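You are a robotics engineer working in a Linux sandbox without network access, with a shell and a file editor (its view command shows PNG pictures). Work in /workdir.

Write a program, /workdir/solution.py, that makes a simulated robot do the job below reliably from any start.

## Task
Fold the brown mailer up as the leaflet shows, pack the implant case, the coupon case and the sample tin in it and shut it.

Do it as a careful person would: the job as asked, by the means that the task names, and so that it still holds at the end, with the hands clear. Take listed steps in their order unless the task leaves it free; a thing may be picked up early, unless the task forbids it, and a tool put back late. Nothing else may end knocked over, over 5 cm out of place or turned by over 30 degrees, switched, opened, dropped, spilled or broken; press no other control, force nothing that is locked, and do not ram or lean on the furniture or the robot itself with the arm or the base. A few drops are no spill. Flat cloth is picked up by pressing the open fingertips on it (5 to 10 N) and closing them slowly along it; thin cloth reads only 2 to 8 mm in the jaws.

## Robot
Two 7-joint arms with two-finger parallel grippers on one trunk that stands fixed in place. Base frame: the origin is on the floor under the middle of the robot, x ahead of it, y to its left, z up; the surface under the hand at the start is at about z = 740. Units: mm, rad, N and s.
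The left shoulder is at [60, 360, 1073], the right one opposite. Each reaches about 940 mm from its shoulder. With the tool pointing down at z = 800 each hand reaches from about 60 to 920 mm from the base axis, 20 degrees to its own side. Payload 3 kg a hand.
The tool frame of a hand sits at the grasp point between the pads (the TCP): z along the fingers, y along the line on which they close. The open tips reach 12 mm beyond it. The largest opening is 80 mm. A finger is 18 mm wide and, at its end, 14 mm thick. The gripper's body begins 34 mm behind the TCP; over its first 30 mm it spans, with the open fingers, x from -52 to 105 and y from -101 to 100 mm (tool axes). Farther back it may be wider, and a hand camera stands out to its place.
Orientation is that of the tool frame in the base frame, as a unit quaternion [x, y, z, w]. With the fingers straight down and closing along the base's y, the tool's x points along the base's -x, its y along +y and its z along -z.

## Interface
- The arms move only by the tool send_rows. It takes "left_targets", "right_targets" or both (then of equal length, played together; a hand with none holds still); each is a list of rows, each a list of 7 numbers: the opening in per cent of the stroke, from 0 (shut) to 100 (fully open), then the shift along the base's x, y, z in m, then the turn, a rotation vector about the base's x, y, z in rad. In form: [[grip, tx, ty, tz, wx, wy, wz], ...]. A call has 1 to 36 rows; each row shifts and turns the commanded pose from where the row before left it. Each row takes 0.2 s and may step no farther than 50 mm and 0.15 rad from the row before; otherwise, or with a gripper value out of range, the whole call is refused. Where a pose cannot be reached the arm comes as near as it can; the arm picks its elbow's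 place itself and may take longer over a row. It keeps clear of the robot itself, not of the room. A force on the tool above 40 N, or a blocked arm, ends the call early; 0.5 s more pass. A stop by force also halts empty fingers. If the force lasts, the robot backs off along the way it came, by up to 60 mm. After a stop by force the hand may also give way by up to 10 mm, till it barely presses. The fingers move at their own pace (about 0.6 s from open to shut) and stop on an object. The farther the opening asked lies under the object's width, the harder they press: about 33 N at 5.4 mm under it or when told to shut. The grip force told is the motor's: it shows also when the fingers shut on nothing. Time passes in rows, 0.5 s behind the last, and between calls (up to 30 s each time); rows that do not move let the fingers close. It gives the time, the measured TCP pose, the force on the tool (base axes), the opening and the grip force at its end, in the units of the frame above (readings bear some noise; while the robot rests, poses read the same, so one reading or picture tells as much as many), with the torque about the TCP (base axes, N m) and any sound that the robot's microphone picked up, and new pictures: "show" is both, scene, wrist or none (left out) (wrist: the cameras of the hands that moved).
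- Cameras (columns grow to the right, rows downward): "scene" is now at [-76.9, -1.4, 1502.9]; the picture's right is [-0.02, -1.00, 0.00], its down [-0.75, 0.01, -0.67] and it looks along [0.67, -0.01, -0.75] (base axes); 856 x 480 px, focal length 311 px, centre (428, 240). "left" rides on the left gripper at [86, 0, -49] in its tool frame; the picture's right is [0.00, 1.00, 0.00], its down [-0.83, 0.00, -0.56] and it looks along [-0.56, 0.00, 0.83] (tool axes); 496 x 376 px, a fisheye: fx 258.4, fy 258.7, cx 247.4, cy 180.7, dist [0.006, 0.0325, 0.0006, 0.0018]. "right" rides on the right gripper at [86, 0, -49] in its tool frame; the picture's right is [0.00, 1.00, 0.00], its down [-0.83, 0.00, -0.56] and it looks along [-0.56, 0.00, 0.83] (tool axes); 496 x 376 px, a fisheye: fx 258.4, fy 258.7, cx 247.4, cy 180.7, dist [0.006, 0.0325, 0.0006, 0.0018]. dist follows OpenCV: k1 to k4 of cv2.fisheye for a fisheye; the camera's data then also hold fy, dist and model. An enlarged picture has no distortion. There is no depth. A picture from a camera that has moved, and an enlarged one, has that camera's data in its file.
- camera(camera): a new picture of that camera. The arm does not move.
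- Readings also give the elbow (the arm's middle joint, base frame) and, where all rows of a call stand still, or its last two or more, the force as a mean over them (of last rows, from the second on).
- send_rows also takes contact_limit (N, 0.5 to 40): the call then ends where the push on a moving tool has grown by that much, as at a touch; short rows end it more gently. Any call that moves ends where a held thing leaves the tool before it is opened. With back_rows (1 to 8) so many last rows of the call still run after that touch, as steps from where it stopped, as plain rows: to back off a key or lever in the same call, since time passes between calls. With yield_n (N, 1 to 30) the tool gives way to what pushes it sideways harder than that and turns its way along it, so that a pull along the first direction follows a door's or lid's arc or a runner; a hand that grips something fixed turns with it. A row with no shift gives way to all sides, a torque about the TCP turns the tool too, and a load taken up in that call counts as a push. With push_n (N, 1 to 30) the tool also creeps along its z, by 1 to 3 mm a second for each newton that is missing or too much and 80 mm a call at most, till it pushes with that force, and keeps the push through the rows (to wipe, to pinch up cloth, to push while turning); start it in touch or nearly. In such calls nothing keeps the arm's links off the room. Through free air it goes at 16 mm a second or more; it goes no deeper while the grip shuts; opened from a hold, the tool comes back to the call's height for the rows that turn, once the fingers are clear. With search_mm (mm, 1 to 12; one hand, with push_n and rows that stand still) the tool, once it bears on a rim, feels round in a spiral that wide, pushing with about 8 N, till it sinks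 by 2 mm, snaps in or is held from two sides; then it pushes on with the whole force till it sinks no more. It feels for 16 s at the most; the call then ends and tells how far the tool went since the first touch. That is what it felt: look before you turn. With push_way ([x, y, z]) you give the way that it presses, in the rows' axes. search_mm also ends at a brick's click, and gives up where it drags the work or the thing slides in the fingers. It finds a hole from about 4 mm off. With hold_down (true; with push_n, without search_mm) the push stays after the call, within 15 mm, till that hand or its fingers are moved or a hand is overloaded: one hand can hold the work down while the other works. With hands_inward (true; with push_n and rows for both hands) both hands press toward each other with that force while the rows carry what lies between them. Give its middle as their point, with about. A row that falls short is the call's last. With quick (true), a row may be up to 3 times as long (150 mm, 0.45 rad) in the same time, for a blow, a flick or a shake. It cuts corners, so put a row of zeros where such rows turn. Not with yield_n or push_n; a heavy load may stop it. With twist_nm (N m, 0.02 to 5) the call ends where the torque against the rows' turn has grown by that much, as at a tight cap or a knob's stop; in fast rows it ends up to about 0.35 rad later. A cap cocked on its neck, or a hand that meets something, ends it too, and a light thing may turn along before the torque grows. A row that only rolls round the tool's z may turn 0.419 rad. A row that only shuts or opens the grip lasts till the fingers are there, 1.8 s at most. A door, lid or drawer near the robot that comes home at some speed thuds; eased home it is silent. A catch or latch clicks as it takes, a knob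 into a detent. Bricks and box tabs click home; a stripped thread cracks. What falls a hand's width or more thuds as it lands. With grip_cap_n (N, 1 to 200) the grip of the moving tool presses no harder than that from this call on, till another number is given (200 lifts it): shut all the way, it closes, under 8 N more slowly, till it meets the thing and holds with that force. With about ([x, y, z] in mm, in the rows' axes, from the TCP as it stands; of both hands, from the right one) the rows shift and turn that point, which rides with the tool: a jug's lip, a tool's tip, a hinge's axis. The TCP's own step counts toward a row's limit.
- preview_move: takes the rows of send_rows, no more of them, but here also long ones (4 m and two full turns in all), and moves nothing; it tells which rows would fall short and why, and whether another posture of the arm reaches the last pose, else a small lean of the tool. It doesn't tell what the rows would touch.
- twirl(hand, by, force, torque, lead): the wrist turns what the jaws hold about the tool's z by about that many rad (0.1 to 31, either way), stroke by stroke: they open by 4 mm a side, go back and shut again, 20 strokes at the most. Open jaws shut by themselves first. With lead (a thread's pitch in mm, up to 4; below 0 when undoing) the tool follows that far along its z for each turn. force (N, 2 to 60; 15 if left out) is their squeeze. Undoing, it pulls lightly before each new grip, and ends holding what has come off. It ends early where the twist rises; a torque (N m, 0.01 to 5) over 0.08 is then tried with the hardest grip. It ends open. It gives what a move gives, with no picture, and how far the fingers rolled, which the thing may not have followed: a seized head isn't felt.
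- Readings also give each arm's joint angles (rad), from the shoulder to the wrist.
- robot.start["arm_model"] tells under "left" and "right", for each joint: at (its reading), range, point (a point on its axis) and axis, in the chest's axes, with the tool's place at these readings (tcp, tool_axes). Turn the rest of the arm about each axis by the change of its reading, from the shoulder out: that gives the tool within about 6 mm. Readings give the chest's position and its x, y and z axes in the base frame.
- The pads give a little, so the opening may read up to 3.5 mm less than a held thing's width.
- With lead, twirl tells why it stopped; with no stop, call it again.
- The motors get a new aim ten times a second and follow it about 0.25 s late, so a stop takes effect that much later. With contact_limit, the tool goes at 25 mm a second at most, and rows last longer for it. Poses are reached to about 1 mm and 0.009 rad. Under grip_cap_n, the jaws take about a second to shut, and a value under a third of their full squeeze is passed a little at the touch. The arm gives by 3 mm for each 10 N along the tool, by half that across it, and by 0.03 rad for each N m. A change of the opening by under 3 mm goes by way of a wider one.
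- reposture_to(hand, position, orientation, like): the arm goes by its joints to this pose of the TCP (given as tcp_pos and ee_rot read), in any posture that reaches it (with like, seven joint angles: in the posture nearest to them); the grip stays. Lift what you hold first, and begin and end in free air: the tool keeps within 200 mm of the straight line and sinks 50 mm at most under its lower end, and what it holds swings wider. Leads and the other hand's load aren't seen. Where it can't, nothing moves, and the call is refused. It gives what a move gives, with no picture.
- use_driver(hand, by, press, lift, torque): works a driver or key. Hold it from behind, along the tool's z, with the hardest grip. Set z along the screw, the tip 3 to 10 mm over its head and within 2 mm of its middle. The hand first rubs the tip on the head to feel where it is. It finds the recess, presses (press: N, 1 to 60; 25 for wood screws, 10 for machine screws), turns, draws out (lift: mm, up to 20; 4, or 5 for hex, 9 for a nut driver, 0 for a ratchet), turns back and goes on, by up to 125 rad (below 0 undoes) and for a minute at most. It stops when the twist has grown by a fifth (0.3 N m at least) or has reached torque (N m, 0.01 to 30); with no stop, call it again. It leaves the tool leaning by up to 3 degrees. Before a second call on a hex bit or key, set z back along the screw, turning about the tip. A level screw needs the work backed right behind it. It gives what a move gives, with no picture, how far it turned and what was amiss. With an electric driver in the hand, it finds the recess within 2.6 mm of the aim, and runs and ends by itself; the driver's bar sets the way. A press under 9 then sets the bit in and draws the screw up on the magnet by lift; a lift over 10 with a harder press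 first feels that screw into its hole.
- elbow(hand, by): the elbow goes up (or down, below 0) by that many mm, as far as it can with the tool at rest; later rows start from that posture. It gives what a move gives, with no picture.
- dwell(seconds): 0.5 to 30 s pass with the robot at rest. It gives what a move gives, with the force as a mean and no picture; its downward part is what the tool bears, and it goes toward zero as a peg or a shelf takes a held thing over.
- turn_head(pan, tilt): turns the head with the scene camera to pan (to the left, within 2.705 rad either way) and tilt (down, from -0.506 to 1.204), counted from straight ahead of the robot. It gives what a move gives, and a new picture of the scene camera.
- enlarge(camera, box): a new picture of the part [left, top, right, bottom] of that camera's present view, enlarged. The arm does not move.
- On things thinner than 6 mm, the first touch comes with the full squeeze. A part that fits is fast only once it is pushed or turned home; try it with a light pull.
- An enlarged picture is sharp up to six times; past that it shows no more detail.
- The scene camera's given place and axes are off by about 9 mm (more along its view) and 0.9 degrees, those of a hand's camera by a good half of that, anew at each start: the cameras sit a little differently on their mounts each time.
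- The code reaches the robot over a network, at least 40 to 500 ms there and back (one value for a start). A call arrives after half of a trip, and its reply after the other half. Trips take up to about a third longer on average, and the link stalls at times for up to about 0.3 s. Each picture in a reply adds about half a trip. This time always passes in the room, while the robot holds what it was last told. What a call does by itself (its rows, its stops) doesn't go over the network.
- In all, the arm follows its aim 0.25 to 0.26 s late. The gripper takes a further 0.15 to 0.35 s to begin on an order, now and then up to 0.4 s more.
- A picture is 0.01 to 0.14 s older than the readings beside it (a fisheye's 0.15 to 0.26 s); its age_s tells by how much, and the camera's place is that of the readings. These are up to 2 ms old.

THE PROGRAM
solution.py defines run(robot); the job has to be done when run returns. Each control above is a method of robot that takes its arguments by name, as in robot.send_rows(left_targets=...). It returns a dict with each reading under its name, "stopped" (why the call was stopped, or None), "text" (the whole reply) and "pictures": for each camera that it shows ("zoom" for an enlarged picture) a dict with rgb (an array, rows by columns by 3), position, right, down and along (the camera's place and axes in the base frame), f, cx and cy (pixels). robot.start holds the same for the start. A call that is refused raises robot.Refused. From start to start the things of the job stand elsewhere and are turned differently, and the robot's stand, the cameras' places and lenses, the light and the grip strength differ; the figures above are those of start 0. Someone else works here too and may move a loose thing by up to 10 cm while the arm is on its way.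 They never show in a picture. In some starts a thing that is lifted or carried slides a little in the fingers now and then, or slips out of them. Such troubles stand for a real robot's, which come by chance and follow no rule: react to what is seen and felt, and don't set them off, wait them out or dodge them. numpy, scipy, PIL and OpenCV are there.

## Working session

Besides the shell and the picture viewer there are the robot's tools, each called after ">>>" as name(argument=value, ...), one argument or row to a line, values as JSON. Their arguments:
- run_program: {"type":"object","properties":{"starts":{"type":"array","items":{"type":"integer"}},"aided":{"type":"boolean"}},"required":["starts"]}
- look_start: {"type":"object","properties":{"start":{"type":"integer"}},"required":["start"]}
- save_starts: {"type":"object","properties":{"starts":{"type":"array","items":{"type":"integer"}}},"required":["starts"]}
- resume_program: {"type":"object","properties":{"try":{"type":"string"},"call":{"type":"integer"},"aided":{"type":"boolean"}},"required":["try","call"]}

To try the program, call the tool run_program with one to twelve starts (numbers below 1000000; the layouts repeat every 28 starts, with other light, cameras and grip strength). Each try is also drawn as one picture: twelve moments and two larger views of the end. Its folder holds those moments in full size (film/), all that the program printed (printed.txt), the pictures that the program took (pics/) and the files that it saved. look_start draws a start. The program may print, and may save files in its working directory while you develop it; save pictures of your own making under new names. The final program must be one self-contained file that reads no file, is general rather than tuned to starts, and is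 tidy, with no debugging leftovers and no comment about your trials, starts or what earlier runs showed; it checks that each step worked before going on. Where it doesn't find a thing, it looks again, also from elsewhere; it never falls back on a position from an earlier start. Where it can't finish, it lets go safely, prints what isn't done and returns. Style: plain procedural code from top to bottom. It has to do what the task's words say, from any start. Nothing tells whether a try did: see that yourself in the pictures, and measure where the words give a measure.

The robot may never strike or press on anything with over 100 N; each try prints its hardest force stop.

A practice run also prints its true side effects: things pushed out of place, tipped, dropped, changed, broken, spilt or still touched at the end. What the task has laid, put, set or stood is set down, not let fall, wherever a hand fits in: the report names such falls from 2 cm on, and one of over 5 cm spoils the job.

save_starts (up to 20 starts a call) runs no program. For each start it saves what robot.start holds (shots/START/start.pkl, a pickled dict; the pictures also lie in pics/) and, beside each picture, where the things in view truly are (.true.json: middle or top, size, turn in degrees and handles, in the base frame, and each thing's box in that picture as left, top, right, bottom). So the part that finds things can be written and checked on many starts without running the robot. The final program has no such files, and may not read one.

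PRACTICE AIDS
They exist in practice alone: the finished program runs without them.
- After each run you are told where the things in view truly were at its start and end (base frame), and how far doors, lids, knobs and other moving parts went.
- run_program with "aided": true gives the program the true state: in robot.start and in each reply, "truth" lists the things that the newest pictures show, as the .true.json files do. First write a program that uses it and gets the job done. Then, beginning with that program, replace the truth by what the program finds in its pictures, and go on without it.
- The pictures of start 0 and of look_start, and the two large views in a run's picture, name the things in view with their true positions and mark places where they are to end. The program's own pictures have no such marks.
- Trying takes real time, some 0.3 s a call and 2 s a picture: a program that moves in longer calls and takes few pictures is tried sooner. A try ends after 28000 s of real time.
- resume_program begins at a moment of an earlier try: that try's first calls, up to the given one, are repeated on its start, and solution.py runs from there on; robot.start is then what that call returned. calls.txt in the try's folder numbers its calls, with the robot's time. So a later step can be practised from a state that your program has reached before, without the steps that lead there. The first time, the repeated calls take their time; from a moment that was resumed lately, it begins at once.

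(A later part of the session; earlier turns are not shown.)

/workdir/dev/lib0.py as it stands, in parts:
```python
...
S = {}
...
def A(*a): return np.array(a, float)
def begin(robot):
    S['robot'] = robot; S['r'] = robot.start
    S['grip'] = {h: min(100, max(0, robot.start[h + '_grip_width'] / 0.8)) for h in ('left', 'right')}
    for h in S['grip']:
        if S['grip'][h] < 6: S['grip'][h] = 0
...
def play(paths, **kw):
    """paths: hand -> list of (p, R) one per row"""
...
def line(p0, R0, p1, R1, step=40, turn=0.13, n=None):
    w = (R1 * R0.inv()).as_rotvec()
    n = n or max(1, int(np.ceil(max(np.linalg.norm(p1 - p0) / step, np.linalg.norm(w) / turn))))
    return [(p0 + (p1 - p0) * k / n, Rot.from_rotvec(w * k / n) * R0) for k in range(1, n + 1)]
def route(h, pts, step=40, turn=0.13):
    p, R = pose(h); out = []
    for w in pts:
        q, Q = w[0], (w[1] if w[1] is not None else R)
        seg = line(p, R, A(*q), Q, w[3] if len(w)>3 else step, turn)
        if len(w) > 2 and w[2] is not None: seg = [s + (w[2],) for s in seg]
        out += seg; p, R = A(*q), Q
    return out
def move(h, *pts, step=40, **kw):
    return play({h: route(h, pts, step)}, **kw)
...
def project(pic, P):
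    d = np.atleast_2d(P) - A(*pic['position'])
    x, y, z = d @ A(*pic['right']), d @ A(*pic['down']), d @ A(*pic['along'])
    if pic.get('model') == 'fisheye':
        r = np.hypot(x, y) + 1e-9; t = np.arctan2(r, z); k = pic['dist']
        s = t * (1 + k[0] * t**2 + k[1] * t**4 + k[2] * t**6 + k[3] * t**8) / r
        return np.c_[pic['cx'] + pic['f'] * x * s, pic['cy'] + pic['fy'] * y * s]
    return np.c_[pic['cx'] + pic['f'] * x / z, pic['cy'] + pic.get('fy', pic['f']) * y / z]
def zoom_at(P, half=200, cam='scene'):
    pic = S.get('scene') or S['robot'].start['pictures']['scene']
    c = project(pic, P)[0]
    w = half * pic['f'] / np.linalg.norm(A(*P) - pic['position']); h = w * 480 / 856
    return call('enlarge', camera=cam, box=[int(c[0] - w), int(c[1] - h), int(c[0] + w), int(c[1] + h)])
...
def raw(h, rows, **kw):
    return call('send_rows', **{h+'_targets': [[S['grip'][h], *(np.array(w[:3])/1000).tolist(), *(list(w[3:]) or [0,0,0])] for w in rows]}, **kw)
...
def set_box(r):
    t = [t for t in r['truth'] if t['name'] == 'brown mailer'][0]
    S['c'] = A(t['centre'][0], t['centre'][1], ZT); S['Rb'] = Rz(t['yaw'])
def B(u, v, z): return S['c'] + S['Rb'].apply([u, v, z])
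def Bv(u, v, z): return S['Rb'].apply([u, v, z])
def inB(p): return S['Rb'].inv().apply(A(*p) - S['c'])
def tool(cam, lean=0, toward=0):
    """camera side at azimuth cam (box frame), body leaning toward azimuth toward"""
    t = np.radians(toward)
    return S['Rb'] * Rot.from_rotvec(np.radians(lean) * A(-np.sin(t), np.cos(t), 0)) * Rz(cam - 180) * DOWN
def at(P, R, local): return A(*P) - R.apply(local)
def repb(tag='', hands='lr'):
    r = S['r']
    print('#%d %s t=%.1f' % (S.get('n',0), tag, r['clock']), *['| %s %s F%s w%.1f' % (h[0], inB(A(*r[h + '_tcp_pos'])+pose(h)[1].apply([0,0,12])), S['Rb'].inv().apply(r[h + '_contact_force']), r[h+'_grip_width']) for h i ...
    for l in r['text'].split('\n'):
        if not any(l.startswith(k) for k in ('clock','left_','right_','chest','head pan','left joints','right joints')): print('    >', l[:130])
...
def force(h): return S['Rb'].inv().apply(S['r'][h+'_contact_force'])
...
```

```bash
cd /workdir && ls runs/019_start1/pics && cat runs/019_start1/calls.txt | cut -c1-200 | head -50 && python3 -c "
import json
d=json.load(open('shots/0/pics/000_scene.true.json'))
for t in (d if isinstance(d,list) else d.get('things',d)): print(t)
"
```

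```text
000_left.json
000_left.png
000_right.json
000_right.png
000_scene.json
000_scene.png
009_zoom.json
009_zoom.png
011_zoom.json
011_zoom.png
013_zoom.json
013_zoom.png
016_zoom.json
016_zoom.png
018_zoom.json
018_zoom.png
020_zoom.json
020_zoom.png
023_zoom.json
023_zoom.png
026_zoom.json
026_zoom.png
1 1.8 s send_rows
2 7.1 s send_rows
3 10.8 s send_rows
4 12.7 s send_rows
5 19.7 s send_rows
6 19.9 s enlarge
7 21.9 s send_rows
8 22.1 s enlarge
9 24.6 s send_rows
10 24.8 s enlarge
11 26.3 s send_rows
12 26.5 s enlarge
13 28.0 s send_rows
14 28.2 s enlarge
15 31.3 s send_rows
16 31.5 s enlarge
17 34.6 s send_rows
18 34.8 s enlarge
19 38.1 s send_rows
20 38.3 s enlarge
{'name': 'brown mailer', 'centre': [605.0, -52.0, 741.0], 'size': [186.0, 103.0, 3.0], 'yaw': -137.0, 'tilt': 0, 'foot_top_z': [740.0, 743.0], 'box': [411, 218, 473, 264]}
{'name': 'implant case', 'centre': [514.0, 335.0, 749.0], 'size': [82.0, 54.0, 18.0], 'yaw': -148.0, 'tilt': 0, 'foot_top_z': [740.0, 758.0], 'box': [303, 248, 330, 276]}
{'name': 'brown mailer inside', 'top': [608.0, -55.0, 743.0], 'size': [142.0, 76.0], 'yaw': -137.0}
{'name': 'coupon case', 'centre': [526.0, -368.0, 748.0], 'size': [66.0, 44.0, 17.0], 'yaw': -28.0, 'tilt': 0, 'foot_top_z': [740.0, 757.0], 'box': [535, 245, 555, 267]}
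{'name': 'sample tin', 'centre': [550.0, -275.0, 749.0], 'size': [52.0, 52.0, 18.0], 'yaw': -90.0, 'tilt': 0, 'foot_top_z': [740.0, 758.0], 'box': [505, 242, 522, 258]}
{'name': 'brown mailer left front ear', 'centre': [631.0, 87.0, 741.0], 'handles': [[646.0, 95.0, 741.0]], 'moves': 'turns', 'axis': [0.68, -0.73, 0.0], 'pivot': [613.0, 73.0, 741.0], 'now': -0.0, 'shut_open': [90.0, 0.0], 'box': [391, 226, 410, 243]}
{'name': 'brown mailer front wall', 'centre': [547.0, 11.0, 741.0], 'moves': 'turns', 'axis': [0.73, 0.68, 0.0], 'pivot': [571.0, -14.0, 741.0], 'now': 0.0, 'shut_open': [90.0, 0.0], 'box': [395, 233, 450, 277]}
{'name': 'brown mailer left outer wall', 'centre': [699.0, 35.0, 741.0], 'moves': 'turns', 'axis': [0.68, -0.73, 0.0], 'pivot': [674.0, 12.0, 741.0], 'now': -0.0, 'shut_open': [90.0, 0.0], 'box': [398, 208, 433, 232]}
{'name': 'brown mailer left wall top', 'centre': [727.0, 61.0, 741.0], 'moves': 'turns', 'axis': [0.68, -0.73, 0.0], 'pivot': [725.0, 59.0, 741.0], 'now': -0.0, 'shut_open': [90.0, 0.0], 'box': [397, 207, 418, 221]}
{'name': 'brown mailer right lid wing', 'centre': [642.0, -249.0, 741.0], 'handles': [[629.0, -274.0, 741.0]], 'moves': 'turns', 'axis': [-0.68, 0.73, 0.0], 'pivot': [660.0, -231.0, 741.0], 'now': 0.0, 'shut_open': [90.0, 0.0], 'box': [485, 221, 512, 237]}
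{'name': 'brown mailer left inner wall', 'centre': [754.0, 86.0, 741.0], 'handles': [[774.0, 104.0, 741.0]], 'moves': 'turns', 'axis': [0.68, -0.73, 0.0], 'pivot': [730.0, 63.0, 741.0], 'now': -0.0, 'shut_open': [90.0, 0.0], 'box': [386, 199, 417, 220]}
{'name': 'brown mailer right back ear', 'centre': [580.0, -190.0, 741.0], 'handles': [[565.0, -199.0, 741.0]], 'moves': 'turns', 'axis': [-0.68, 0.73, 0.0], 'pivot': [598.0, -176.0, 741.0], 'now': 0.0, 'shut_open': [90.0, 0.0], 'box': [473, 236, 494, 254]}
{'name': 'brown mailer right front ear', 'centre': [465.0, -66.0, 741.0], 'handles': [[456.0, -80.0, 741.0]], 'moves': 'turns', 'axis': [-0.68, 0.73, 0.0], 'pivot': [481.0, -49.0, 741.0], 'now': -0.0, 'shut_open': [90.0, 0.0], 'box': [435, 264, 460, 283]}
{'name': 'brown mailer left back ear', 'centre': [746.0, -37.0, 741.0], 'handles': [[755.0, -23.0, 741.0]], 'moves': 'turns', 'axis': [0.68, -0.73, 0.0], 'pivot': [730.0, -54.0, 741.0], 'now': 0.0, 'shut_open': [90.0, 0.0], 'box': [426, 205, 447, 217]}
{'name': 'brown mailer tuck flap', 'centre': [776.0, -236.0, 741.0], 'handles': [[792.0, -253.0, 741.0]], 'moves': 'turns', 'axis': [-0.73, -0.68, 0.0], 'pivot': [755.0, -213.0, 741.0], 'now': -0.0, 'shut_open': [90.0, 0.0], 'box': [469, 192, 510, 219]}
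{'name': 'brown mailer lid', 'centre': [721.0, -177.0, 741.0], 'moves': 'turns', 'axis': [-0.73, -0.68, 0.0], 'pivot': [687.0, -140.0, 741.0], 'now': -0.0, 'shut_open': [90.0, 0.0], 'box': [449, 197, 503, 234]}
```

```bash
cd /workdir && python3 mont.py 19 2 1 23 26 && ls runs/002_start0/pics
```

```text
(1712, 480) 2
000_left.json
000_left.png
000_right.json
000_right.png
000_scene.json
000_scene.png
002_scene.json
002_scene.png
003_zoom.json
003_zoom.png
004_zoom.json
004_zoom.png
005_zoom.json
005_zoom.png
006_zoom.json
006_zoom.png
007_zoom.json
007_zoom.png
008_zoom.json
008_zoom.png
```

View /workdir/pics/m.png

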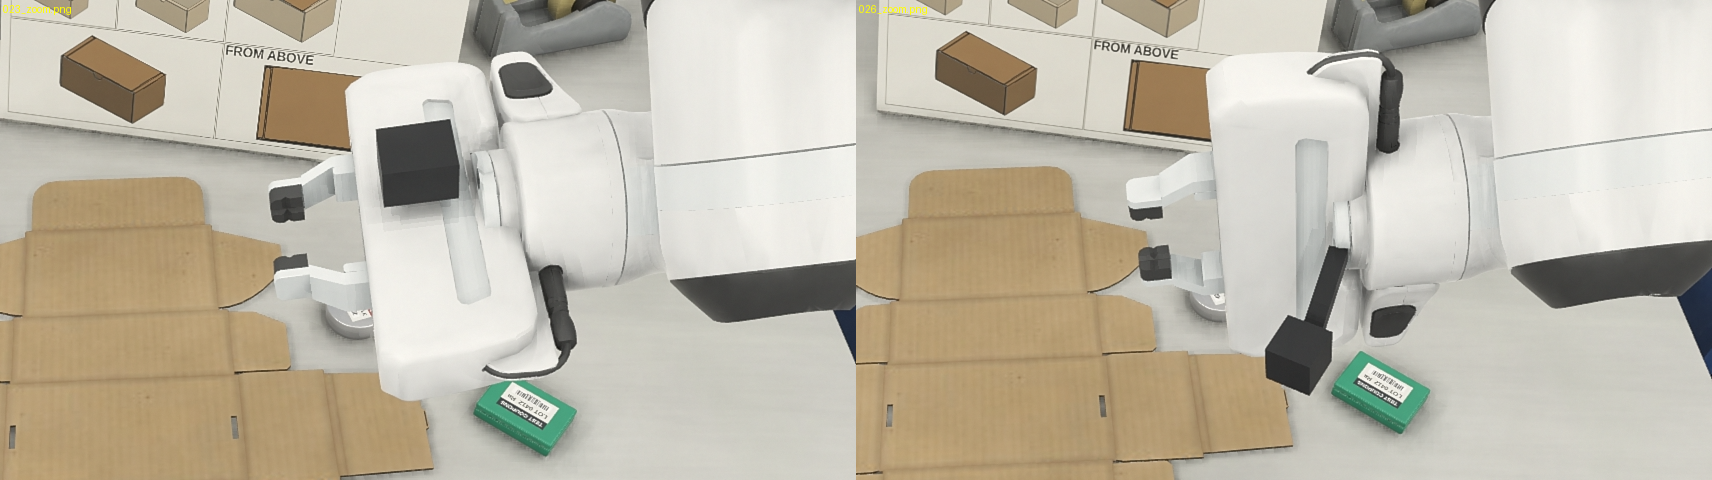

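```bash
cd /workdir && python3 mont.py 2 2 1 3 4 5 6
```

```text
(1712, 960) 4
```

View /workdir/pics/m.png

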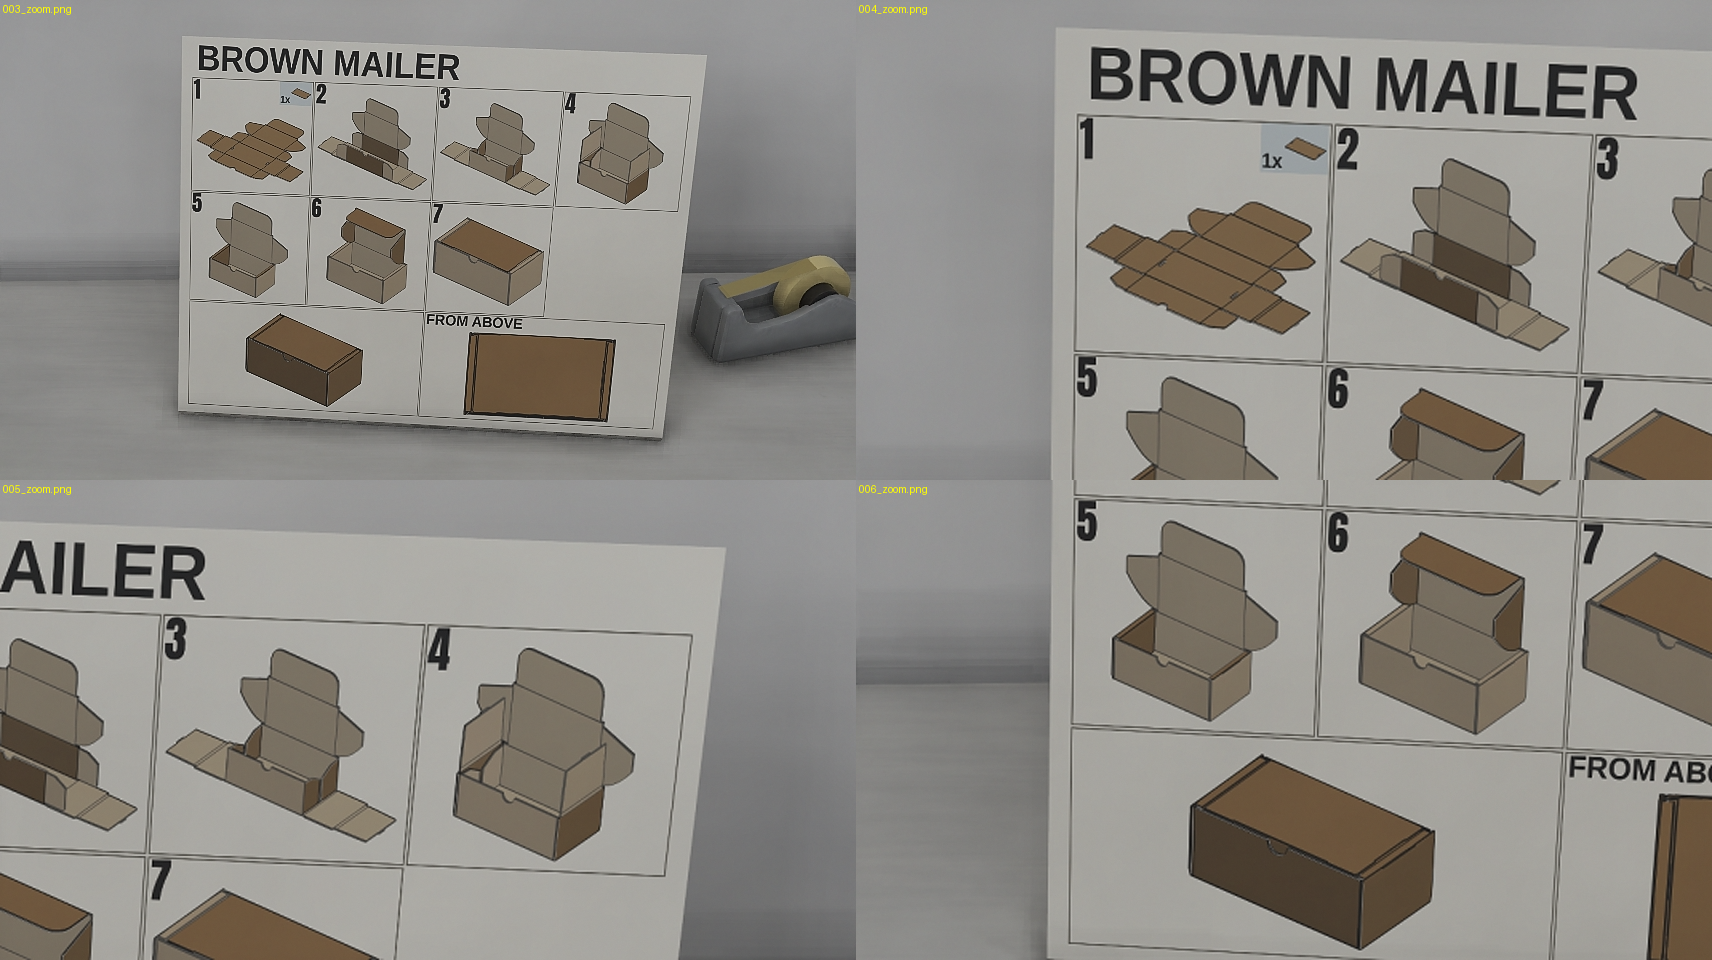

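```bash
cd /workdir && cat > dev/handview.py <<'E'
import json,sys,numpy as np,cv2
sys.path.insert(0,'dev')
from lib0 import *
P={'023':([330,-61.1,1053.8],[.543,-.542,-.452,-.455]),'026':([330.2,-58.7,1046.3],[.002,.766,.643,.002])}
boxes={'body':((-31,31),(-101,101),(-103,-36)),'bb':((-52,-20),(-22,22),(-90,-48)),'f1':((-9,9),(20,34),(-8,12)),'f2':((-9,9),(-34,-20),(-8,12)),'f1b':((-10.5,10.5),(20,46),(-45,-28)),'f2b':((-10.5,10.5),(-46,-20),(-45,-28))}
out=[]
for k,(p,q) in P.items():
    pic=json.load(open(f'runs/019_start1/pics/{k}_zoom.json')); im=cv2.imread(f'runs/019_start1/pics/{k}_zoom.png')
    if k=='023': print(pic)
    im=cv2.resize(im,None,fx=2,fy=2,interpolation=cv2.INTER_CUBIC)
    R=Rot.from_quat(q)
    def draw(C,col):
        uv=(project(pic,A(*p)+R.apply(C))+.5)*2
        for i in range(8):
            for b in (1,2,4):
                if not i&b: cv2.line(im,tuple(uv[i].astype(int)),tuple(uv[i|b].astype(int)),col,1)
    for n,b in boxes.items(): draw(np.array([[b[0][i&1],b[1][i>>1&1],b[2][i>>2]] for i in range(8)],float),(0,0,255) if n=='bb' else (255,0,0))
    al=A(-.56,0,.83); dn=A(-.83,0,-.56); rt=A(0,1,0)
    draw(np.array([A(86,0,-49)+rt*(-13,13)[i&1]+dn*(-13,13)[i>>1&1]+al*(-24,0)[i>>2] for i in range(8)]),(0,255,0))
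    out.append(im[50:880,450:1300])
cv2.imwrite('pics/m.png',np.hstack(out))
E
python3 dev/handview.py; python3 - <<'E'
import pickle,json,numpy as np
for s in range(14):
    d=json.load(open(f'/workdir/shots/{s}/pics/000_scene.true.json'))
    T={t['name']:t for t in d}
    print(s,T['brown mailer']['centre'][:2],T['brown mailer']['yaw'],[T[n]['centre'][:2] for n in ('implant case','coupon case','sample tin') if n in T])
st=pickle.load(open('/workdir/shots/1/start.pkl','rb'))
print(st.keys()); print(json.dumps(st['arm_model'])[:2500])
E
```

```text
{'position': [-84.5, 0.0, 1493.3], 'right': [0.0, -1.0, 0.0], 'down': [-0.818, 0.0, -0.5753], 'along': [0.5753, 0.0, -0.818], 'f': 1160.9, 'cx': 191.9, 'cy': 398.0, 'age_s': 0.03}Traceback (most recent call last):
  File "<stdin>", line 4, in <module>
TypeError: string indices must be integers, not 'str'
```

View /workdir/pics/m.png

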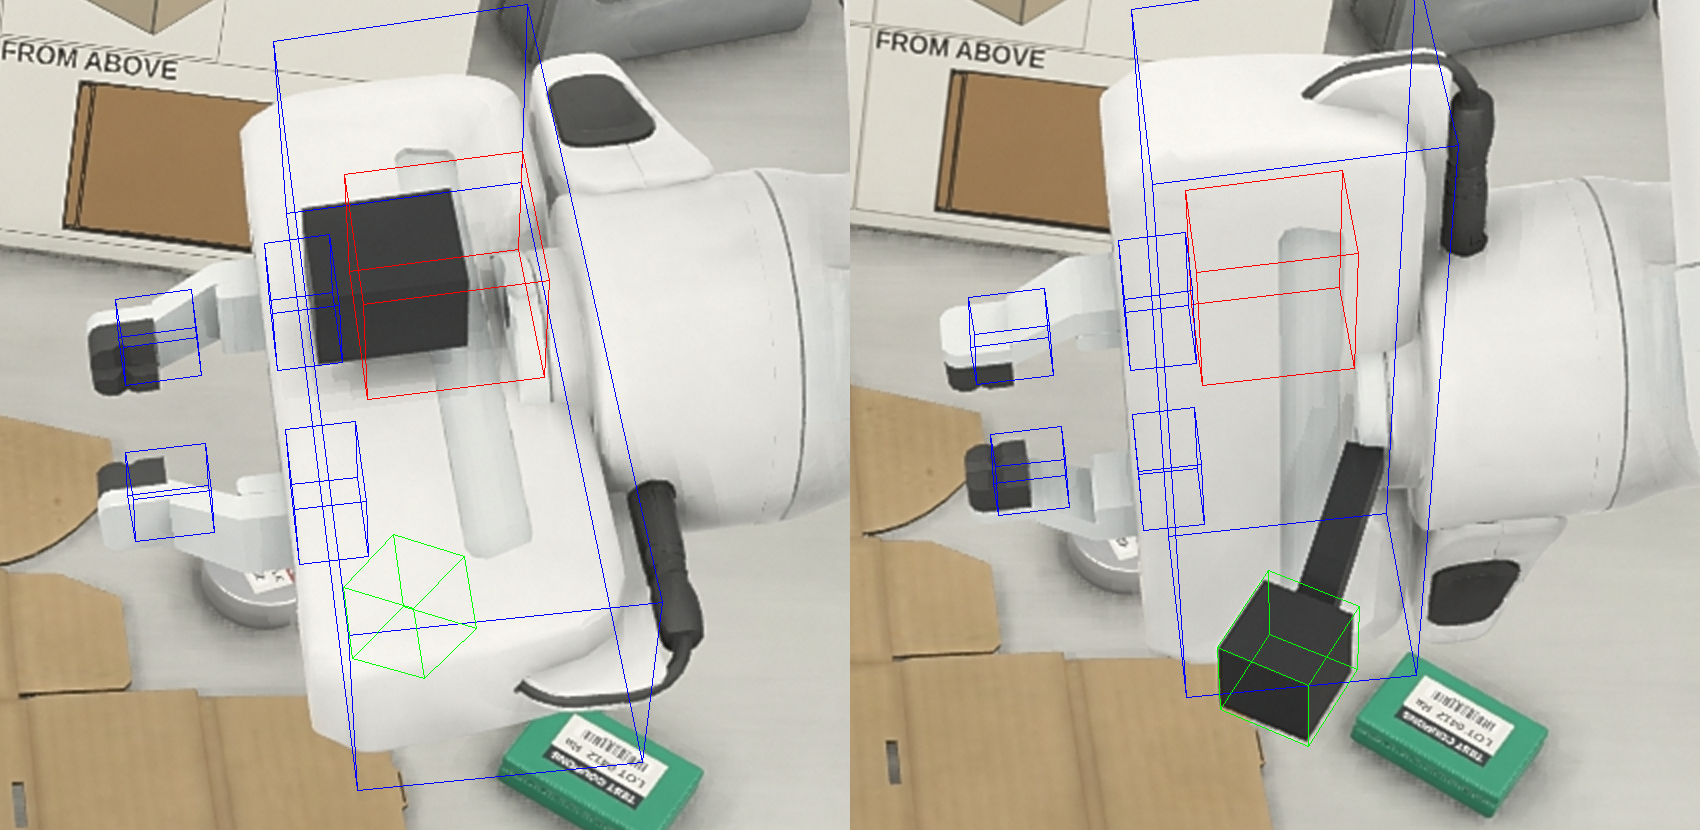

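```bash
cd /workdir && python3 - <<'E'
import pickle,json,numpy as np
for s in range(14):
    d=json.load(open(f'/workdir/shots/{s}/pics/000_scene.true.json'))
    if isinstance(d,dict): d=[v for v in d.values() if isinstance(v,list)][0]
    T={t['name']:t for t in d}
    print(s,T['brown mailer']['centre'][:2],T['brown mailer']['yaw'],[T[n]['centre'][:2] for n in ('implant case','coupon case','sample tin') if n in T])
st=pickle.load(open('/workdir/shots/1/start.pkl','rb'))
print(list(st.keys())); print(json.dumps(st['arm_model'])[:2500])
E
cat dev/e11.py; cat dev/e7.py | head -40
```

```text
0 [605.0, -52.0] -137.0 [[514.0, 335.0], [526.0, -368.0], [550.0, -275.0]]
1 [415.0, 44.0] -87.0 [[334.0, 316.0], [433.0, -270.0], [537.0, -147.0]]
2 [434.0, -125.0] -68.0 [[415.0, 258.0], [505.0, -458.0], [626.0, -309.0]]
3 [482.0, 165.0] -117.0 [[550.0, 508.0], [488.0, -122.0], [522.0, -339.0]]
4 [414.0, 40.0] -64.0 [[417.0, 318.0], [356.0, -285.0], [401.0, -400.0]]
5 [518.0, 5.0] -32.0 [[438.0, 275.0], [392.0, -221.0], [552.0, -245.0]]
6 [517.0, 119.0] -36.0 [[422.0, 420.0], [374.0, -243.0], [455.0, -145.0]]
7 [525.0, -39.0] -118.0 [[474.0, 211.0], [445.0, -315.0], [536.0, -346.0]]
8 [459.0, -10.0] -156.0 [[421.0, 263.0], [446.0, -279.0], [590.0, -348.0]]
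9 [425.0, 162.0] -115.0 [[338.0, 436.0], [438.0, -238.0], [481.0, -112.0]]
10 [368.0, -82.0] -82.0 [[516.0, 245.0], [310.0, -315.0], [475.0, -467.0]]
11 [456.0, 42.0] -64.0 [[470.0, 527.0], [683.0, -86.0], [449.0, -285.0]]
12 [435.0, 159.0] -117.0 [[548.0, 456.0], [471.0, -252.0], [374.0, -111.0]]
13 [507.0, 42.0] -115.0 [[521.0, 401.0], [466.0, -266.0], [633.0, -331.0]]
['stopped', 'text', 'clock', 'left_tcp_pos', 'left_ee_rot', 'left_contact_force', 'left_torque', 'left_grip_width', 'left_finger_force', 'left_joint angles', 'left_elbow', 'right_tcp_pos', 'right_ee_rot', 'right_contact_force', 'right_torque', 'right_grip_width', 'right_finger_force', 'right_joint angles', 'right_elbow', 'chest position', 'chest axes', 'head pan, tilt', 'pictures', 'arm_model']
{"left": {"at": [0.1302, 0.07208, 0.07906, 1.95547, -0.00628, 1.11422, 0.21223], "range": [[-2.86234, 2.86234], [-1.72788, 1.72788], [-2.86234, 2.86234], [0.10472, 3.03687], [-2.86234, 2.86234], [-0.57596, 3.12414], [-3.64774, 2.07694]], "point": [[60.0, 360.0, 0.0], [60.0, 360.0, 0.0], [82.6, 357.0, 315.2], [163.1, 339.9, 309.3], [535.7, 260.3, 214.0], [535.7, 260.3, 214.0], [621.7, 241.8, 107.0]], "axis": [[0.0, 0.0, -1.0], [0.1298, 0.9915, 0.0], [-0.0714, 0.0094, -0.9974], [0.2076, 0.9782, -0.0057], [-0.8775, 0.1888, 0.4409], [0.2104, 0.9776, 0.0], [0.0, 0.0, 1.0]], "slides": [false, false, false, false, false, false, false], "tcp": [621.7, 241.8, 7.0], "tool_axes": [[-1.0, -0.0004, 0.0], [-0.0004, 1.0, 0.0], [0.0, 0.0, -1.0]]}, "right": {"at": [0.08988, -0.07086, 0.07679, 2.39267, 0.0075, 0.81961, 0.16092], "range": [[-2.86234, 2.86234], [-1.72788, 1.72788], [-2.86234, 2.86234], [0.10472, 3.03687], [-2.86234, 2.86234], [-0.57596, 3.12414], [-3.64774, 2.07694]], "point": [[60.0, -360.0, 0.0], [60.0, -360.0, 0.0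], [37.7, -362.0, 315.2], [118.9, -348.3, 321.0], [451.4, -293.6, 119.2], [451.4, -293.6, 119.2], [538.2, -279.5, 12.2]], "axis": [[0.0, 0.0, 1.0], [-0.0897, 0.996, 0.0], [-0.0705, -0.0063, 0.9975], [-0.1656, 0.9862, -0.0054], [0.7214, 0.1174, -0.6825], [-0.1606, 0.987, 0.0], [0.0, 0.0, -1.0]], "slides": [false, false, false, false, false, false, false], "tcp": [538.2, -279.5, -87.8], "tool_axes": [[-1.0, -0.0003, 0.0], [-0.0003, 1.0, 0.0], [0.0, 0.0, -1.0]]}}
def run(robot):
    begin(robot); set_box(robot.start)
    RH=tool(180,20,180); RW=tool(-90,4,0)
    # outer pad: find which side
    def W(r,z,w=80,lean=4):
        R=tool(-90,lean,0); s=np.sign(R.apply([0,1,0])@Bv(1,0,0))
        return (at(B(90+r,-80,z),R,(0,s*w/2,12)),R,w/0.8)
    play({'left':route('left',[(B(-65,-80,150),RH,0),(B(-65,-80,22),RH,0,20)]),'right':route('right',[W(55,150),W(55,10)+(20,)])})
    raw('left',[[0,0,-1]]*20,contact_limit=2)
    raw('left',[[0,0,0]]*6,push_n=15,hold_down=True,push_way=[0,0,-1]); repb('press')
    raw('right',[[0,0,-1]]*20,contact_limit=2); repb('touch','r')
    raw('right',[[0,0,-0.4]]); repb('down','r')
    for i in range(4):
        raw('right',[[0,0,0]]*6,push_n=4,push_way=Bv(-1,0,0).tolist()); repb('load','r')
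        if force('right')[0]>3: break
    th=np.radians(np.r_[0,3,8,14,20,26,32,38,44])
    raw('right',[Bv(47*(np.cos(b)-np.cos(a)),0,47*(np.sin(b)-np.sin(a))) for a,b in zip(th,th[1:])],push_n=3,push_way=Bv(-1,0,0).tolist()); repb('lift','r')
    look(100,(100,-80,20))
    move('right',W(22,38),W(8,32),step=4); repb('in','r'); look(100,(100,-80,20))
    for r in (0,-10,-18,-25):
        z=30 if r>-20 else 25
        move('right',W(r,z),step=5); print(mean('right')); repb('in','r'); look(100,(100,-80,20))
        move('right',W(32,28),step=8); repb('out','r'); look(100,(100,-80,20))
    call('dwell',seconds=20); look(100,(100,-80,20))
def run(robot):
    begin(robot); set_box(robot.start)
    RH=tool(180,15,180); RW=tool(0)
    play({'left':route('left',[(B(0,0,150),RH,0),(B(0,0,20),RH,0,20)]),'right':route('right',[(B(255,25,150),RW,0),(B(255,25,22),RW,0,20)])})
    raw('left',[[0,0,-1]]*20,contact_limit=2)
    raw('left',[[0,0,0]]*6,push_n=25,hold_down=True,push_way=[0,0,-1]); repb('press')
    raw('right',[[0,0,-1]]*20,contact_limit=2); repb('touch','r')
    for k,(dz,n) in enumerate(((2,3),(3,5),(4,7))):
        move('right',(B(249,25,13),RW),step=3)
        raw('right',[[0,0,-0.8]]); repb('down','r')
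        raw('right',[[0,0,0]]*8,push_n=5,push_way=Bv(-1,0,0).tolist()); repb('load','r')
        raw('right',[Bv(-0.1*k*i,0,dz) for i in range(n)],push_n=5,push_way=Bv(-1,0,0).tolist()); repb('lift','r')
        look(150,(170,0,20))
        raw('right',[Bv(4,0,0)]*2); repb('off','r')
        look(150,(170,0,20))
```

```bash
cd /workdir && cat >> dev/lib0.py <<'E'
SHORT={'front wall':'F','back wall':'B','lid':'Lid','tuck flap':'T','left front ear':'eLF','right front ear':'eRF','left back ear':'eLB','right back ear':'eRB','left outer wall':'oL','right outer wall':'oR','left wall top':'tL','right wall top':'tR','left inner wall':'iL','right inner wall':'iR','left lid wing':'wL','right lid wing':'wR'}
def look(half=200, P=(0,0,30), tag='', setbox=False):
    r = zoom_at(B(*P), half)
    T = r.get('truth', [])
    print('    %s #%d ang:' % (tag, S['n']), ' '.join('%s=%.0f' % (SHORT.get(t['name'].replace('brown mailer ', ''), t['name']), t['now']) for t in T if abs(t.get('now',0))>0.6), *['box %s yaw %.0f tilt %s' % (inB(t['centre']), t['yaw'], t['tilt']) for t in T if t['name'] == 'brown mailer'])
    if setbox: set_box(r)
    return r
def tip(P, R, local=(0,0,12.3)): return at(B(*P), R, local)
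def touch(h, n=22):
    raw(h, [[0,0,-1]]*n, contact_limit=2)
def hold(h, N=25):
    touch(h); raw(h, [[0,0,0]]*6, push_n=N, hold_down=True, push_way=[0,0,-1])
def arc_rows(out, L, degs):
    th = np.radians(degs); o = A(*out, 0)
    return [Bv(*(o*L*(np.cos(b)-np.cos(a)) + A(0,0,L*(np.sin(b)-np.sin(a))))) for a,b in zip(th,th[1:])]
def load(h, out, N):
    way = Bv(-out[0], -out[1], 0).tolist()
    for i in range(4):
        raw(h, [[0,0,0]]*6, push_n=N, push_way=way); f = force(h)[:2] @ A(*out)
        if f > 0.75*N: break
    return way
E
cat > dev/e14.py <<'E'
def run(robot):
    begin(robot); set_box(robot.start)
    RH=tool(90,25,90); RW=tool(-90)
    play({'right':route('right',[(tip((30,35,150),RH),RH,0),(tip((30,35,12),RH),RH,0,20)]),'left':route('left',[(tip((30,-135,150),RW),RW,0),(tip((30,-135,10),RW),RW,0,20)])})
    hold('right',28); repb('hold')
    touch('left'); raw('left',[[0,0,-0.3]]); repb('touch','l')
    way=load('left',(0,-1),9); repb('load')
    raw('left',arc_rows((0,-1),69,[0,2,5,9,13,17,21,26,31,36,41]),push_n=9,push_way=way); repb('lift')
    look(130,(0,-60,20))
    move('left',(tip((30,-85,45),RW),RW),step=6); repb('in'); look(130,(0,-60,20))
    move('left',(tip((30,-150,45),RW),RW),step=10); look(130,(0,-60,20),setbox=True)
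    raw('right',[[0,0,10]]*4)
    RH=tool(0,0,0); RW=tool(90)
    play({'right':route('right',[(tip((0,100,150),RW),RW,0),(tip((0,297,100),RW),RW,0),(tip((0,297,10),RW),RW,0,20)]),'left':route('left',[(tip((0,-150,150),RH),RH,0),(tip((0,10,150),RH),RH,0),(tip((0,10,12),RH),RH,0,20)])})
    hold('left',25); repb('hold')
    touch('right'); raw('right',[[0,0,-0.3]]); repb('touch','r')
    way=load('right',(0,1),4); repb('load')
    raw('right',arc_rows((0,1),230,[0,.5,1.5,3,4.5,6]),push_n=4,push_way=way); repb('lift'); look(200,(0,150,20))
    raw('right',arc_rows((0,1),230,[6,8,10,12,14,16]),push_n=3,push_way=way); repb('lift'); look(200,(0,150,20))
    raw('right',arc_rows((0,1),230,[16,19,22,25,28,31]),push_n=2,push_way=way); repb('lift'); look(200,(0,150,20))
    raw('right',[Bv(0,10,0)]*8); look(200,(0,150,20))
E
cat dev/lib0.py dev/e14.py > solution.py
```

```text
(no output)
```

>>> run_program(
  starts=[8],
  aided=true,
)

```text
start 8: the program ran to its end; ended at 46 s after 27 calls; force stops 0; side effects: lab box is still touched; picture: runs/020_start8/film.png
truly, at the start (base frame, mm): brown mailer middle [459.0, -10.0, 741.0], turned -156.0 degrees; implant case middle [421.0, 263.0, 749.0], turned 39.0 degrees; brown mailer inside top [461.0, -14.0, 743.0], turned -156.0 degrees; coupon case middle [446.0, -279.0, 748.0], turned -149.0 degrees; sample tin middle [590.0, -348.0, 749.0], turned -152.0 degrees; brown mailer tuck flap middle [561.0, -240.0, 741.0], turned to -0.0 degrees (shut 90.0, open 0.0); brown mailer left inner wall middle [645.0, 72.0, 741.0], turned to -0.0 degrees (shut 90.0, open 0.0); brown mailer left wall top middle [611.0, 57.0, 741.0], turned to -0.0 degrees (shut 90.0, open 0.0); brown mailer left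 front ear middle [528.0, 113.0, 741.0], turned to -0.0 degrees (shut 90.0, open 0.0); brown mailer left outer wall middle [576.0, 42.0, 741.0], turned to -0.0 degrees (shut 90.0, open 0.0); brown mailer lid middle [529.0, -166.0, 741.0], turned to -0.0 degrees (shut 90.0, open 0.0); brown mailer right lid wing middle [430.0, -209.0, 741.0], turned to 0.0 degrees (shut 90.0, open 0.0); brown mailer left back ear middle [597.0, -42.0, 741.0], turned to 0.0 degrees (shut 90.0, open 0.0); brown mailer front wall middle [425.0, 68.0, 741.0], turned to 0.0 degrees (shut 90.0, open 0.0); brown mailer left lid wing middle [626.0, -122.0, 741.0], turned to 0.0 degrees (shut 90.0, open 0.0); leaflet middle [906.0, -31.0, 873.0], turned -103.0 degrees
truly, at the end (base frame, mm): brown mailer middle [463.0, -13.0, 741.0], turned -156.0 degrees; implant case middle [421.0, 263.0, 749.0], turned 39.0 degrees; brown mailer inside top [464.0, -17.0, 743.0], turned -156.0 degrees; coupon case middle [446.0, -279.0, 748.0], turned -149.0 degrees; sample tin middle [590.0, -348.0, 749.0], turned -152.0 degrees; brown mailer back wall middle [498.0, -92.0, 742.0], turned to 0.0 degrees (shut 90.0, open 0.0); brown mailer front wall middle [428.0, 64.0, 749.0], turned to 13.2 degrees (shut 90.0, open 0.0); brown mailer left outer wall middle [579.0, 40.0, 742.0], turned to 0.3 degrees (shut 90.0, open 0.0); brown mailer right outer wall middle [346.0, -65.0, 742.0], turned to 0.4 degrees (shut 90.0, open 0.0); brown mailer left back ear middle [600.0, -44.0, 742.0], turned to 0.1 degrees (shut 90.0, open 0.0); brown mailer right back ear middle [394.0, -136.0, 742.0], turned to 0.2 degrees (shut 90.0, open 0.0); brown mailer left front ear middle [531.0, 110.0, 749.0], turned to -0.0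 degrees (shut 90.0, open 0.0); brown mailer right front ear middle [325.0, 17.0, 749.0], turned to 0.0 degrees (shut 90.0, open 0.0); brown mailer tuck flap middle [565.0, -242.0, 742.0], turned to 0.5 degrees (shut 90.0, open 0.0); brown mailer lid middle [532.0, -168.0, 742.0], turned to -0.1 degrees (shut 90.0, open 0.0); brown mailer left wall top middle [614.0, 55.0, 742.0], turned to -0.0 degrees (shut 90.0, open 0.0)
truly, parts that move: brown mailer tuck flap turns from 90 (shut) to 0 (open) degrees: -0 at the start, -0 to 0.5 on the way, 0.5 at the end; brown mailer left inner wall turns from 90 (shut) to 0 (open) degrees: -0 at the start, -0 to -0 on the way, -0 at the end; brown mailer left wall top turns from 90 (shut) to 0 (open) degrees: -0 at the start, -0 to -0 on the way, -0 at the end; brown mailer left front ear turns from 90 (shut) to 0 (open) degrees: -0 at the start, -0 to -0 on the way, -0 at the end; brown mailer left outer wall turns from 90 (shut) to 0 (open) degrees: -0 at the start, -0 to 0.9 on the way, 0.3 at the end; brown mailer lid turns from 90 (shut) to 0 (open) degrees: -0 at the start, -0.1 to -0 on the way, -0.1 at the end; brown mailer right lid wing turns from 90 (shut) to 0 (open) degrees: 0 at the start, 0 to 0.1 on the way, 0.1 at the end; brown mailer left back ear turns from 90 (shut) to 0 (open) degrees: 0 at the start, 0 to 0.1 on the way, 0.1 at the end
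#3 hold t=9.2 | l [  30.7 -135.3   10.1] F[-0.5  0.7  0.1] w0.0 | r [30.8 36.   6.5] F[ 7.7 -1.9 28.2] w0.0
#5 touch t=12.9 | l [  30.6 -135.5    0.3] F[ 0.5 -0.9  2.1] w0.0
#6 load t=14.7 | l [  30.7 -128.8    0.4] F[-0.7 -8.2  2.4] w0.0 | r [30.5 36.1  6.5] F[ 7.  -0.5 27.7] w0.0
#7 lift t=17.2 | l [  30.9 -119.9   44. ] F[ 0.9 -9.5  0.7] w0.0 | r [30.2 37.2  7.1] F[ 7.2  1.9 27.8] w0.0
     #8 ang: B=6 F=21 oR=1 oL=1 box [-0.5  1.3  7. ] yaw -156 tilt 6
#9 in t=19.1 | l [ 29.2 -81.4  46.6] F[-0.8  0.1  0.9] w0.0 | r [29.5 37.8  6.6] F[ 6.6  2.  28.9] w0.0
     #10 ang: F=13 oR=1 box [-1.9  3.   1. ] yaw -156 tilt 0
     #12 ang: F=13 oR=1 box [-1.9  3.   1. ] yaw -156 tilt 0
#16 hold t=32.6 | l [-0.8 11.   2.9] F[ 1.5 -9.5 25.3] w0.0 | r [  0.9 295.7  10.9] F[0.8 0.3 1. ] w0.0
#18 touch t=36.6 | r [  0.8 295.    0.2] F[-0.9  0.6  1.2] w0.0
#19 load t=38.3 | l [-0.8 11.2  2.9] F[ 2.7 -8.7 24.4] w0.0 | r [  1.3 292.5   0.1] F[1.9 4.7 2.4] w0.0
#20 lift t=39.9 | l [-0.9 11.2  2.9] F[ 3.2 -6.8 23.9] w0.0 | r [  0.5 290.4  23.8] F[0.2 0.1 1.7] w0.0
     #21 ang: F=13 box [0.4 0.9 1. ] yaw -156 tilt 0
#22 lift t=41.5 | l [-0.9 11.3  2.9] F[ 1.9 -6.6 23.7] w0.0 | r [  0.6 277.5  63.4] F[-0.7 -0.  -0.8] w0.0
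     #23 ang: F=13 box [0.4 0.9 1. ] yaw -156 tilt 0
#24 lift t=43.2 | l [-1.  11.4  2.9] F[ 2.5 -6.5 24. ] w0.0 | r [  0.7 249.5 118.3] F[ 0.8 -0.4 -0.4] w0.0
     #25 ang: F=13 box [0.4 0.9 1. ] yaw -156 tilt 0
     #27 ang: F=13 box [-0.5  1.3  1. ] yaw -156 tilt 0
```

```bash
cd /workdir && cat > dev/e15.py <<'E'
def run(robot):
    begin(robot); set_box(robot.start)
    RH=tool(-90,20,180); RW=tool(90)
    play({'right':route('right',[(tip((30,297,150),RW),RW,0),(tip((30,297,10),RW),RW,0,20)]),'left':route('left',[(tip((30,20,150),RH),RH,0),(tip((30,20,14),RH),RH,0,20)])})
    hold('left',28); repb('hold')
    touch('right'); raw('right',[[0,0,-0.3]]); repb('touch','r')
    way=load('right',(0,1),9); repb('load')
    raw('right',arc_rows((0,1),62,[0,3,7,12,17,22,27,32]),push_n=8,push_way=way); repb('lift'); look(150,(0,200,20))
    move('right',(tip((30,300,20),RW),RW),(tip((30,300,3),RW),RW),step=8); look(150,(0,200,20))
    move('right',(tip((30,288,3),RW),RW),(tip((30,283,14),RW),RW),(tip((30,275,25),RW),RW),(tip((30,262,33),RW),RW),(tip((30,240,38),RW),RW),step=5); repb('in','r'); look(150,(0,200,20))
    move('right',(tip((30,222,40),RW),RW),step=5); repb('in','r'); look(150,(0,200,20))
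    move('right',(tip((30,280,45),RW),RW),(tip((30,280,100),RW),RW),step=15); look(150,(0,200,20))
E
cat dev/lib0.py dev/e15.py > solution.py
```

```text
(no output)
```

>>> run_program(
  starts=[1],
  aided=true,
)

```text
start 1: the program ran to its end; ended at 28 s after 20 calls; force stops 0; side effects: lab box is still touched; picture: runs/021_start1/film.png
truly, at the start (base frame, mm): brown mailer middle [415.0, 44.0, 741.0], turned -87.0 degrees; implant case middle [334.0, 316.0, 749.0], turned 72.0 degrees; brown mailer inside top [419.0, 45.0, 743.0], turned -87.0 degrees; coupon case middle [433.0, -270.0, 748.0], turned 51.0 degrees; sample tin middle [537.0, -147.0, 749.0], turned -161.0 degrees; brown mailer right inner wall middle [425.0, -158.0, 741.0], turned to -0.0 degrees (shut 90.0, open 0.0); brown mailer right wall top middle [424.0, -121.0, 741.0], turned to -0.0 degrees (shut 90.0, open 0.0); brown mailer right back ear middle [505.0, -64.0, 741.0], turned to 0.0 degrees (shut 90.0, open 0.0); brown mailer right outer wall middle [422.0, -83.0, 741.0], turned to -0.0 degrees (shut 90.0, open 0.0); brown mailer right lid wing middle [590.0, -54.0, 741.0], turned to 0.0 degrees (shut 90.0, open 0.0); brown mailer left lid wing middle [579.0, 160.0, 741.0], turned to 0.0 degrees (shut 90.0, open 0.0); brown mailer left back ear middle [494.0, 161.0, 741.0], turned to 0.0 degrees (shut 90.0, open 0.0); brown mailer right front ear middle [336.0, -72.0, 741.0], turned to -0.0 degrees (shut 90.0, open 0.0); brown mailer tuck flap middle [666.0, 57.0, 741.0], turned to -0.0 degrees (shut 90.0, open 0.0); brown mailer lid middle [585.0, 53.0, 741.0], turned to -0.0 degrees (shut 90.0, open 0.0); brown mailer left inner wall middle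 [405.0, 247.0, 741.0], turned to -0.0 degrees (shut 90.0, open 0.0)
truly, at the end (base frame, mm): brown mailer middle [415.0, 45.0, 741.0], turned -87.0 degrees; implant case middle [334.0, 316.0, 749.0], turned 72.0 degrees; brown mailer inside top [419.0, 45.0, 743.0], turned -87.0 degrees; coupon case middle [433.0, -270.0, 748.0], turned 51.0 degrees; sample tin middle [537.0, -147.0, 749.0], turned -161.0 degrees; brown mailer back wall middle [502.0, 49.0, 741.0], turned to 0.0 degrees (shut 90.0, open 0.0); brown mailer right outer wall middle [422.0, -83.0, 742.0], turned to 0.0 degrees (shut 90.0, open 0.0); brown mailer right back ear middle [506.0, -64.0, 742.0], turned to 0.0 degrees (shut 90.0, open 0.0); brown mailer front wall middle [330.0, 40.0, 742.0], turned to 0.0 degrees (shut 90.0, open 0.0); brown mailer right front ear middle [337.0, -72.0, 742.0], turned to 0.0 degrees (shut 90.0, open 0.0); brown mailer right wall top middle [424.0, -121.0, 742.0], turned to -0.0 degrees (shut 90.0, open 0.0); brown mailer lid middle [586.0, 53.0, 741.0], turned to -0.0 degrees (shut 90.0, open 0.0); brown mailer left back ear middle [494.0, 161.0, 742.0], turned to 0.0 degrees (shut 90.0, open 0.0); brown mailer left outer wall middle [409.0, 172.0, 742.0], turned to 0.0 degrees (shut 90.0, open 0.0); brown mailer right lid wing middle [591.0, -54.0, 742.0], turned to 0.0 degrees (shut 90.0, open 0.0); brown mailer left front ear middle [325.0, 153.0, 742.0], turned to 0.0 degrees (shut 90.0, open 0.0)
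truly, parts that move: brown mailer right inner wall turns from 90 (shut) to 0 (open) degrees: -0 at the start, -0 to -0 on the way, -0 at the end; brown mailer right wall top turns from 90 (shut) to 0 (open) degrees: -0 at the start, -0 to -0 on the way, -0 at the end; brown mailer right back ear turns from 90 (shut) to 0 (open) degrees: 0 at the start, 0 to 0 on the way, 0 at the end; brown mailer right outer wall turns from 90 (shut) to 0 (open) degrees: -0 at the start, -0 to -0 on the way, 0 at the end; brown mailer right lid wing turns from 90 (shut) to 0 (open) degrees: 0 at the start, 0 to 0 on the way, 0 at the end; brown mailer left lid wing turns from 90 (shut) to 0 (open) degrees: 0 at the start, 0 to 0 on the way, 0 at the end; brown mailer left back ear turns from 90 (shut) to 0 (open) degrees: 0 at the start, 0 to 0 on the way, 0 at the end; brown mailer right front ear turns from 90 (shut) to 0 (open) degrees: -0 at the start, -0 to -0 on the way, 0 at the end
#3 hold t=9.0 | l [30.6 20.5  4.8] F[-2.5 -5.6 27.9] w0.2 | r [114.5 242.1 176.6] F[ 1.1 -0.7 -0.8] w0.0
#5 touch t=14.9 | r [115.  242.4 153.8] F[ 0.8  0.3 -0.3] w0.0
#9 load t=21.5 | l [30.3 20.3  7.1] F[ 0.2 -0.4  6.6] w0.2 | r [118.4 205.3 155.8] F[-1.7  0.1  0. ] w0.0
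    > the right forearm leant on something, up to 30 N
    > stops so far: 1
#10 lift t=22.7 | l [29.9 20.1  7.6] F[-0.3 -0.1  1.8] w0.2 | r [115.3 202.  159.8] F[ 0.4 -0.9 -0.4] w0.0
    > the right forearm leant on something, up to 19 N
    > stops so far: 2
    > stopped in row 3 (right hand): the arm was blocked; the commanded pose is now the measured one
     #11 ang:  box [-1.   0.1  1. ] yaw -87 tilt 0
     #13 ang:  box [-1.   0.1  1. ] yaw -87 tilt 0
#15 in t=25.8 | r [115.5 202.  159.7] F[0.3 1.  0. ] w0.0
    > right hand out of reach, approached as far as the arm can: row 1 (row 1: the arm would meet the other arm; short by 5.0 mm and 0.0
    > the left forearm leant on something, up to 5 N
    > stops so far: 2
     #16 ang:  box [-1.   0.1  1. ] yaw -87 tilt 0
#17 in t=26.9 | r [115.5 202.  159.7] F[0.4 0.2 0.7] w0.0
    > right hand out of reach, approached as far as the arm can: row 1 (row 1: the arm would meet the other arm; short by 5.0 mm and 0.0
    > the left forearm leant on something, up to 5 N
    > stops so far: 2
     #18 ang:  box [-1.   0.1  1. ] yaw -87 tilt 0
     #20 ang:  box [-1.   0.1  1. ] yaw -87 tilt 0
```

```bash
cd /workdir && ls runs/021_start1/film; python3 mont.py 21 2 0.9 'film/*0[23]*.png' 'film/*end*'
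```

```text
00_0s.png
01_0s.png
02_7s.png
03_7s.png
04_14s.png
05_14s.png
06_20s.png
07_20s.png
08_25s.png
09_25s.png
10_28s.png
11_28s.png
(1152, 360) 2
```

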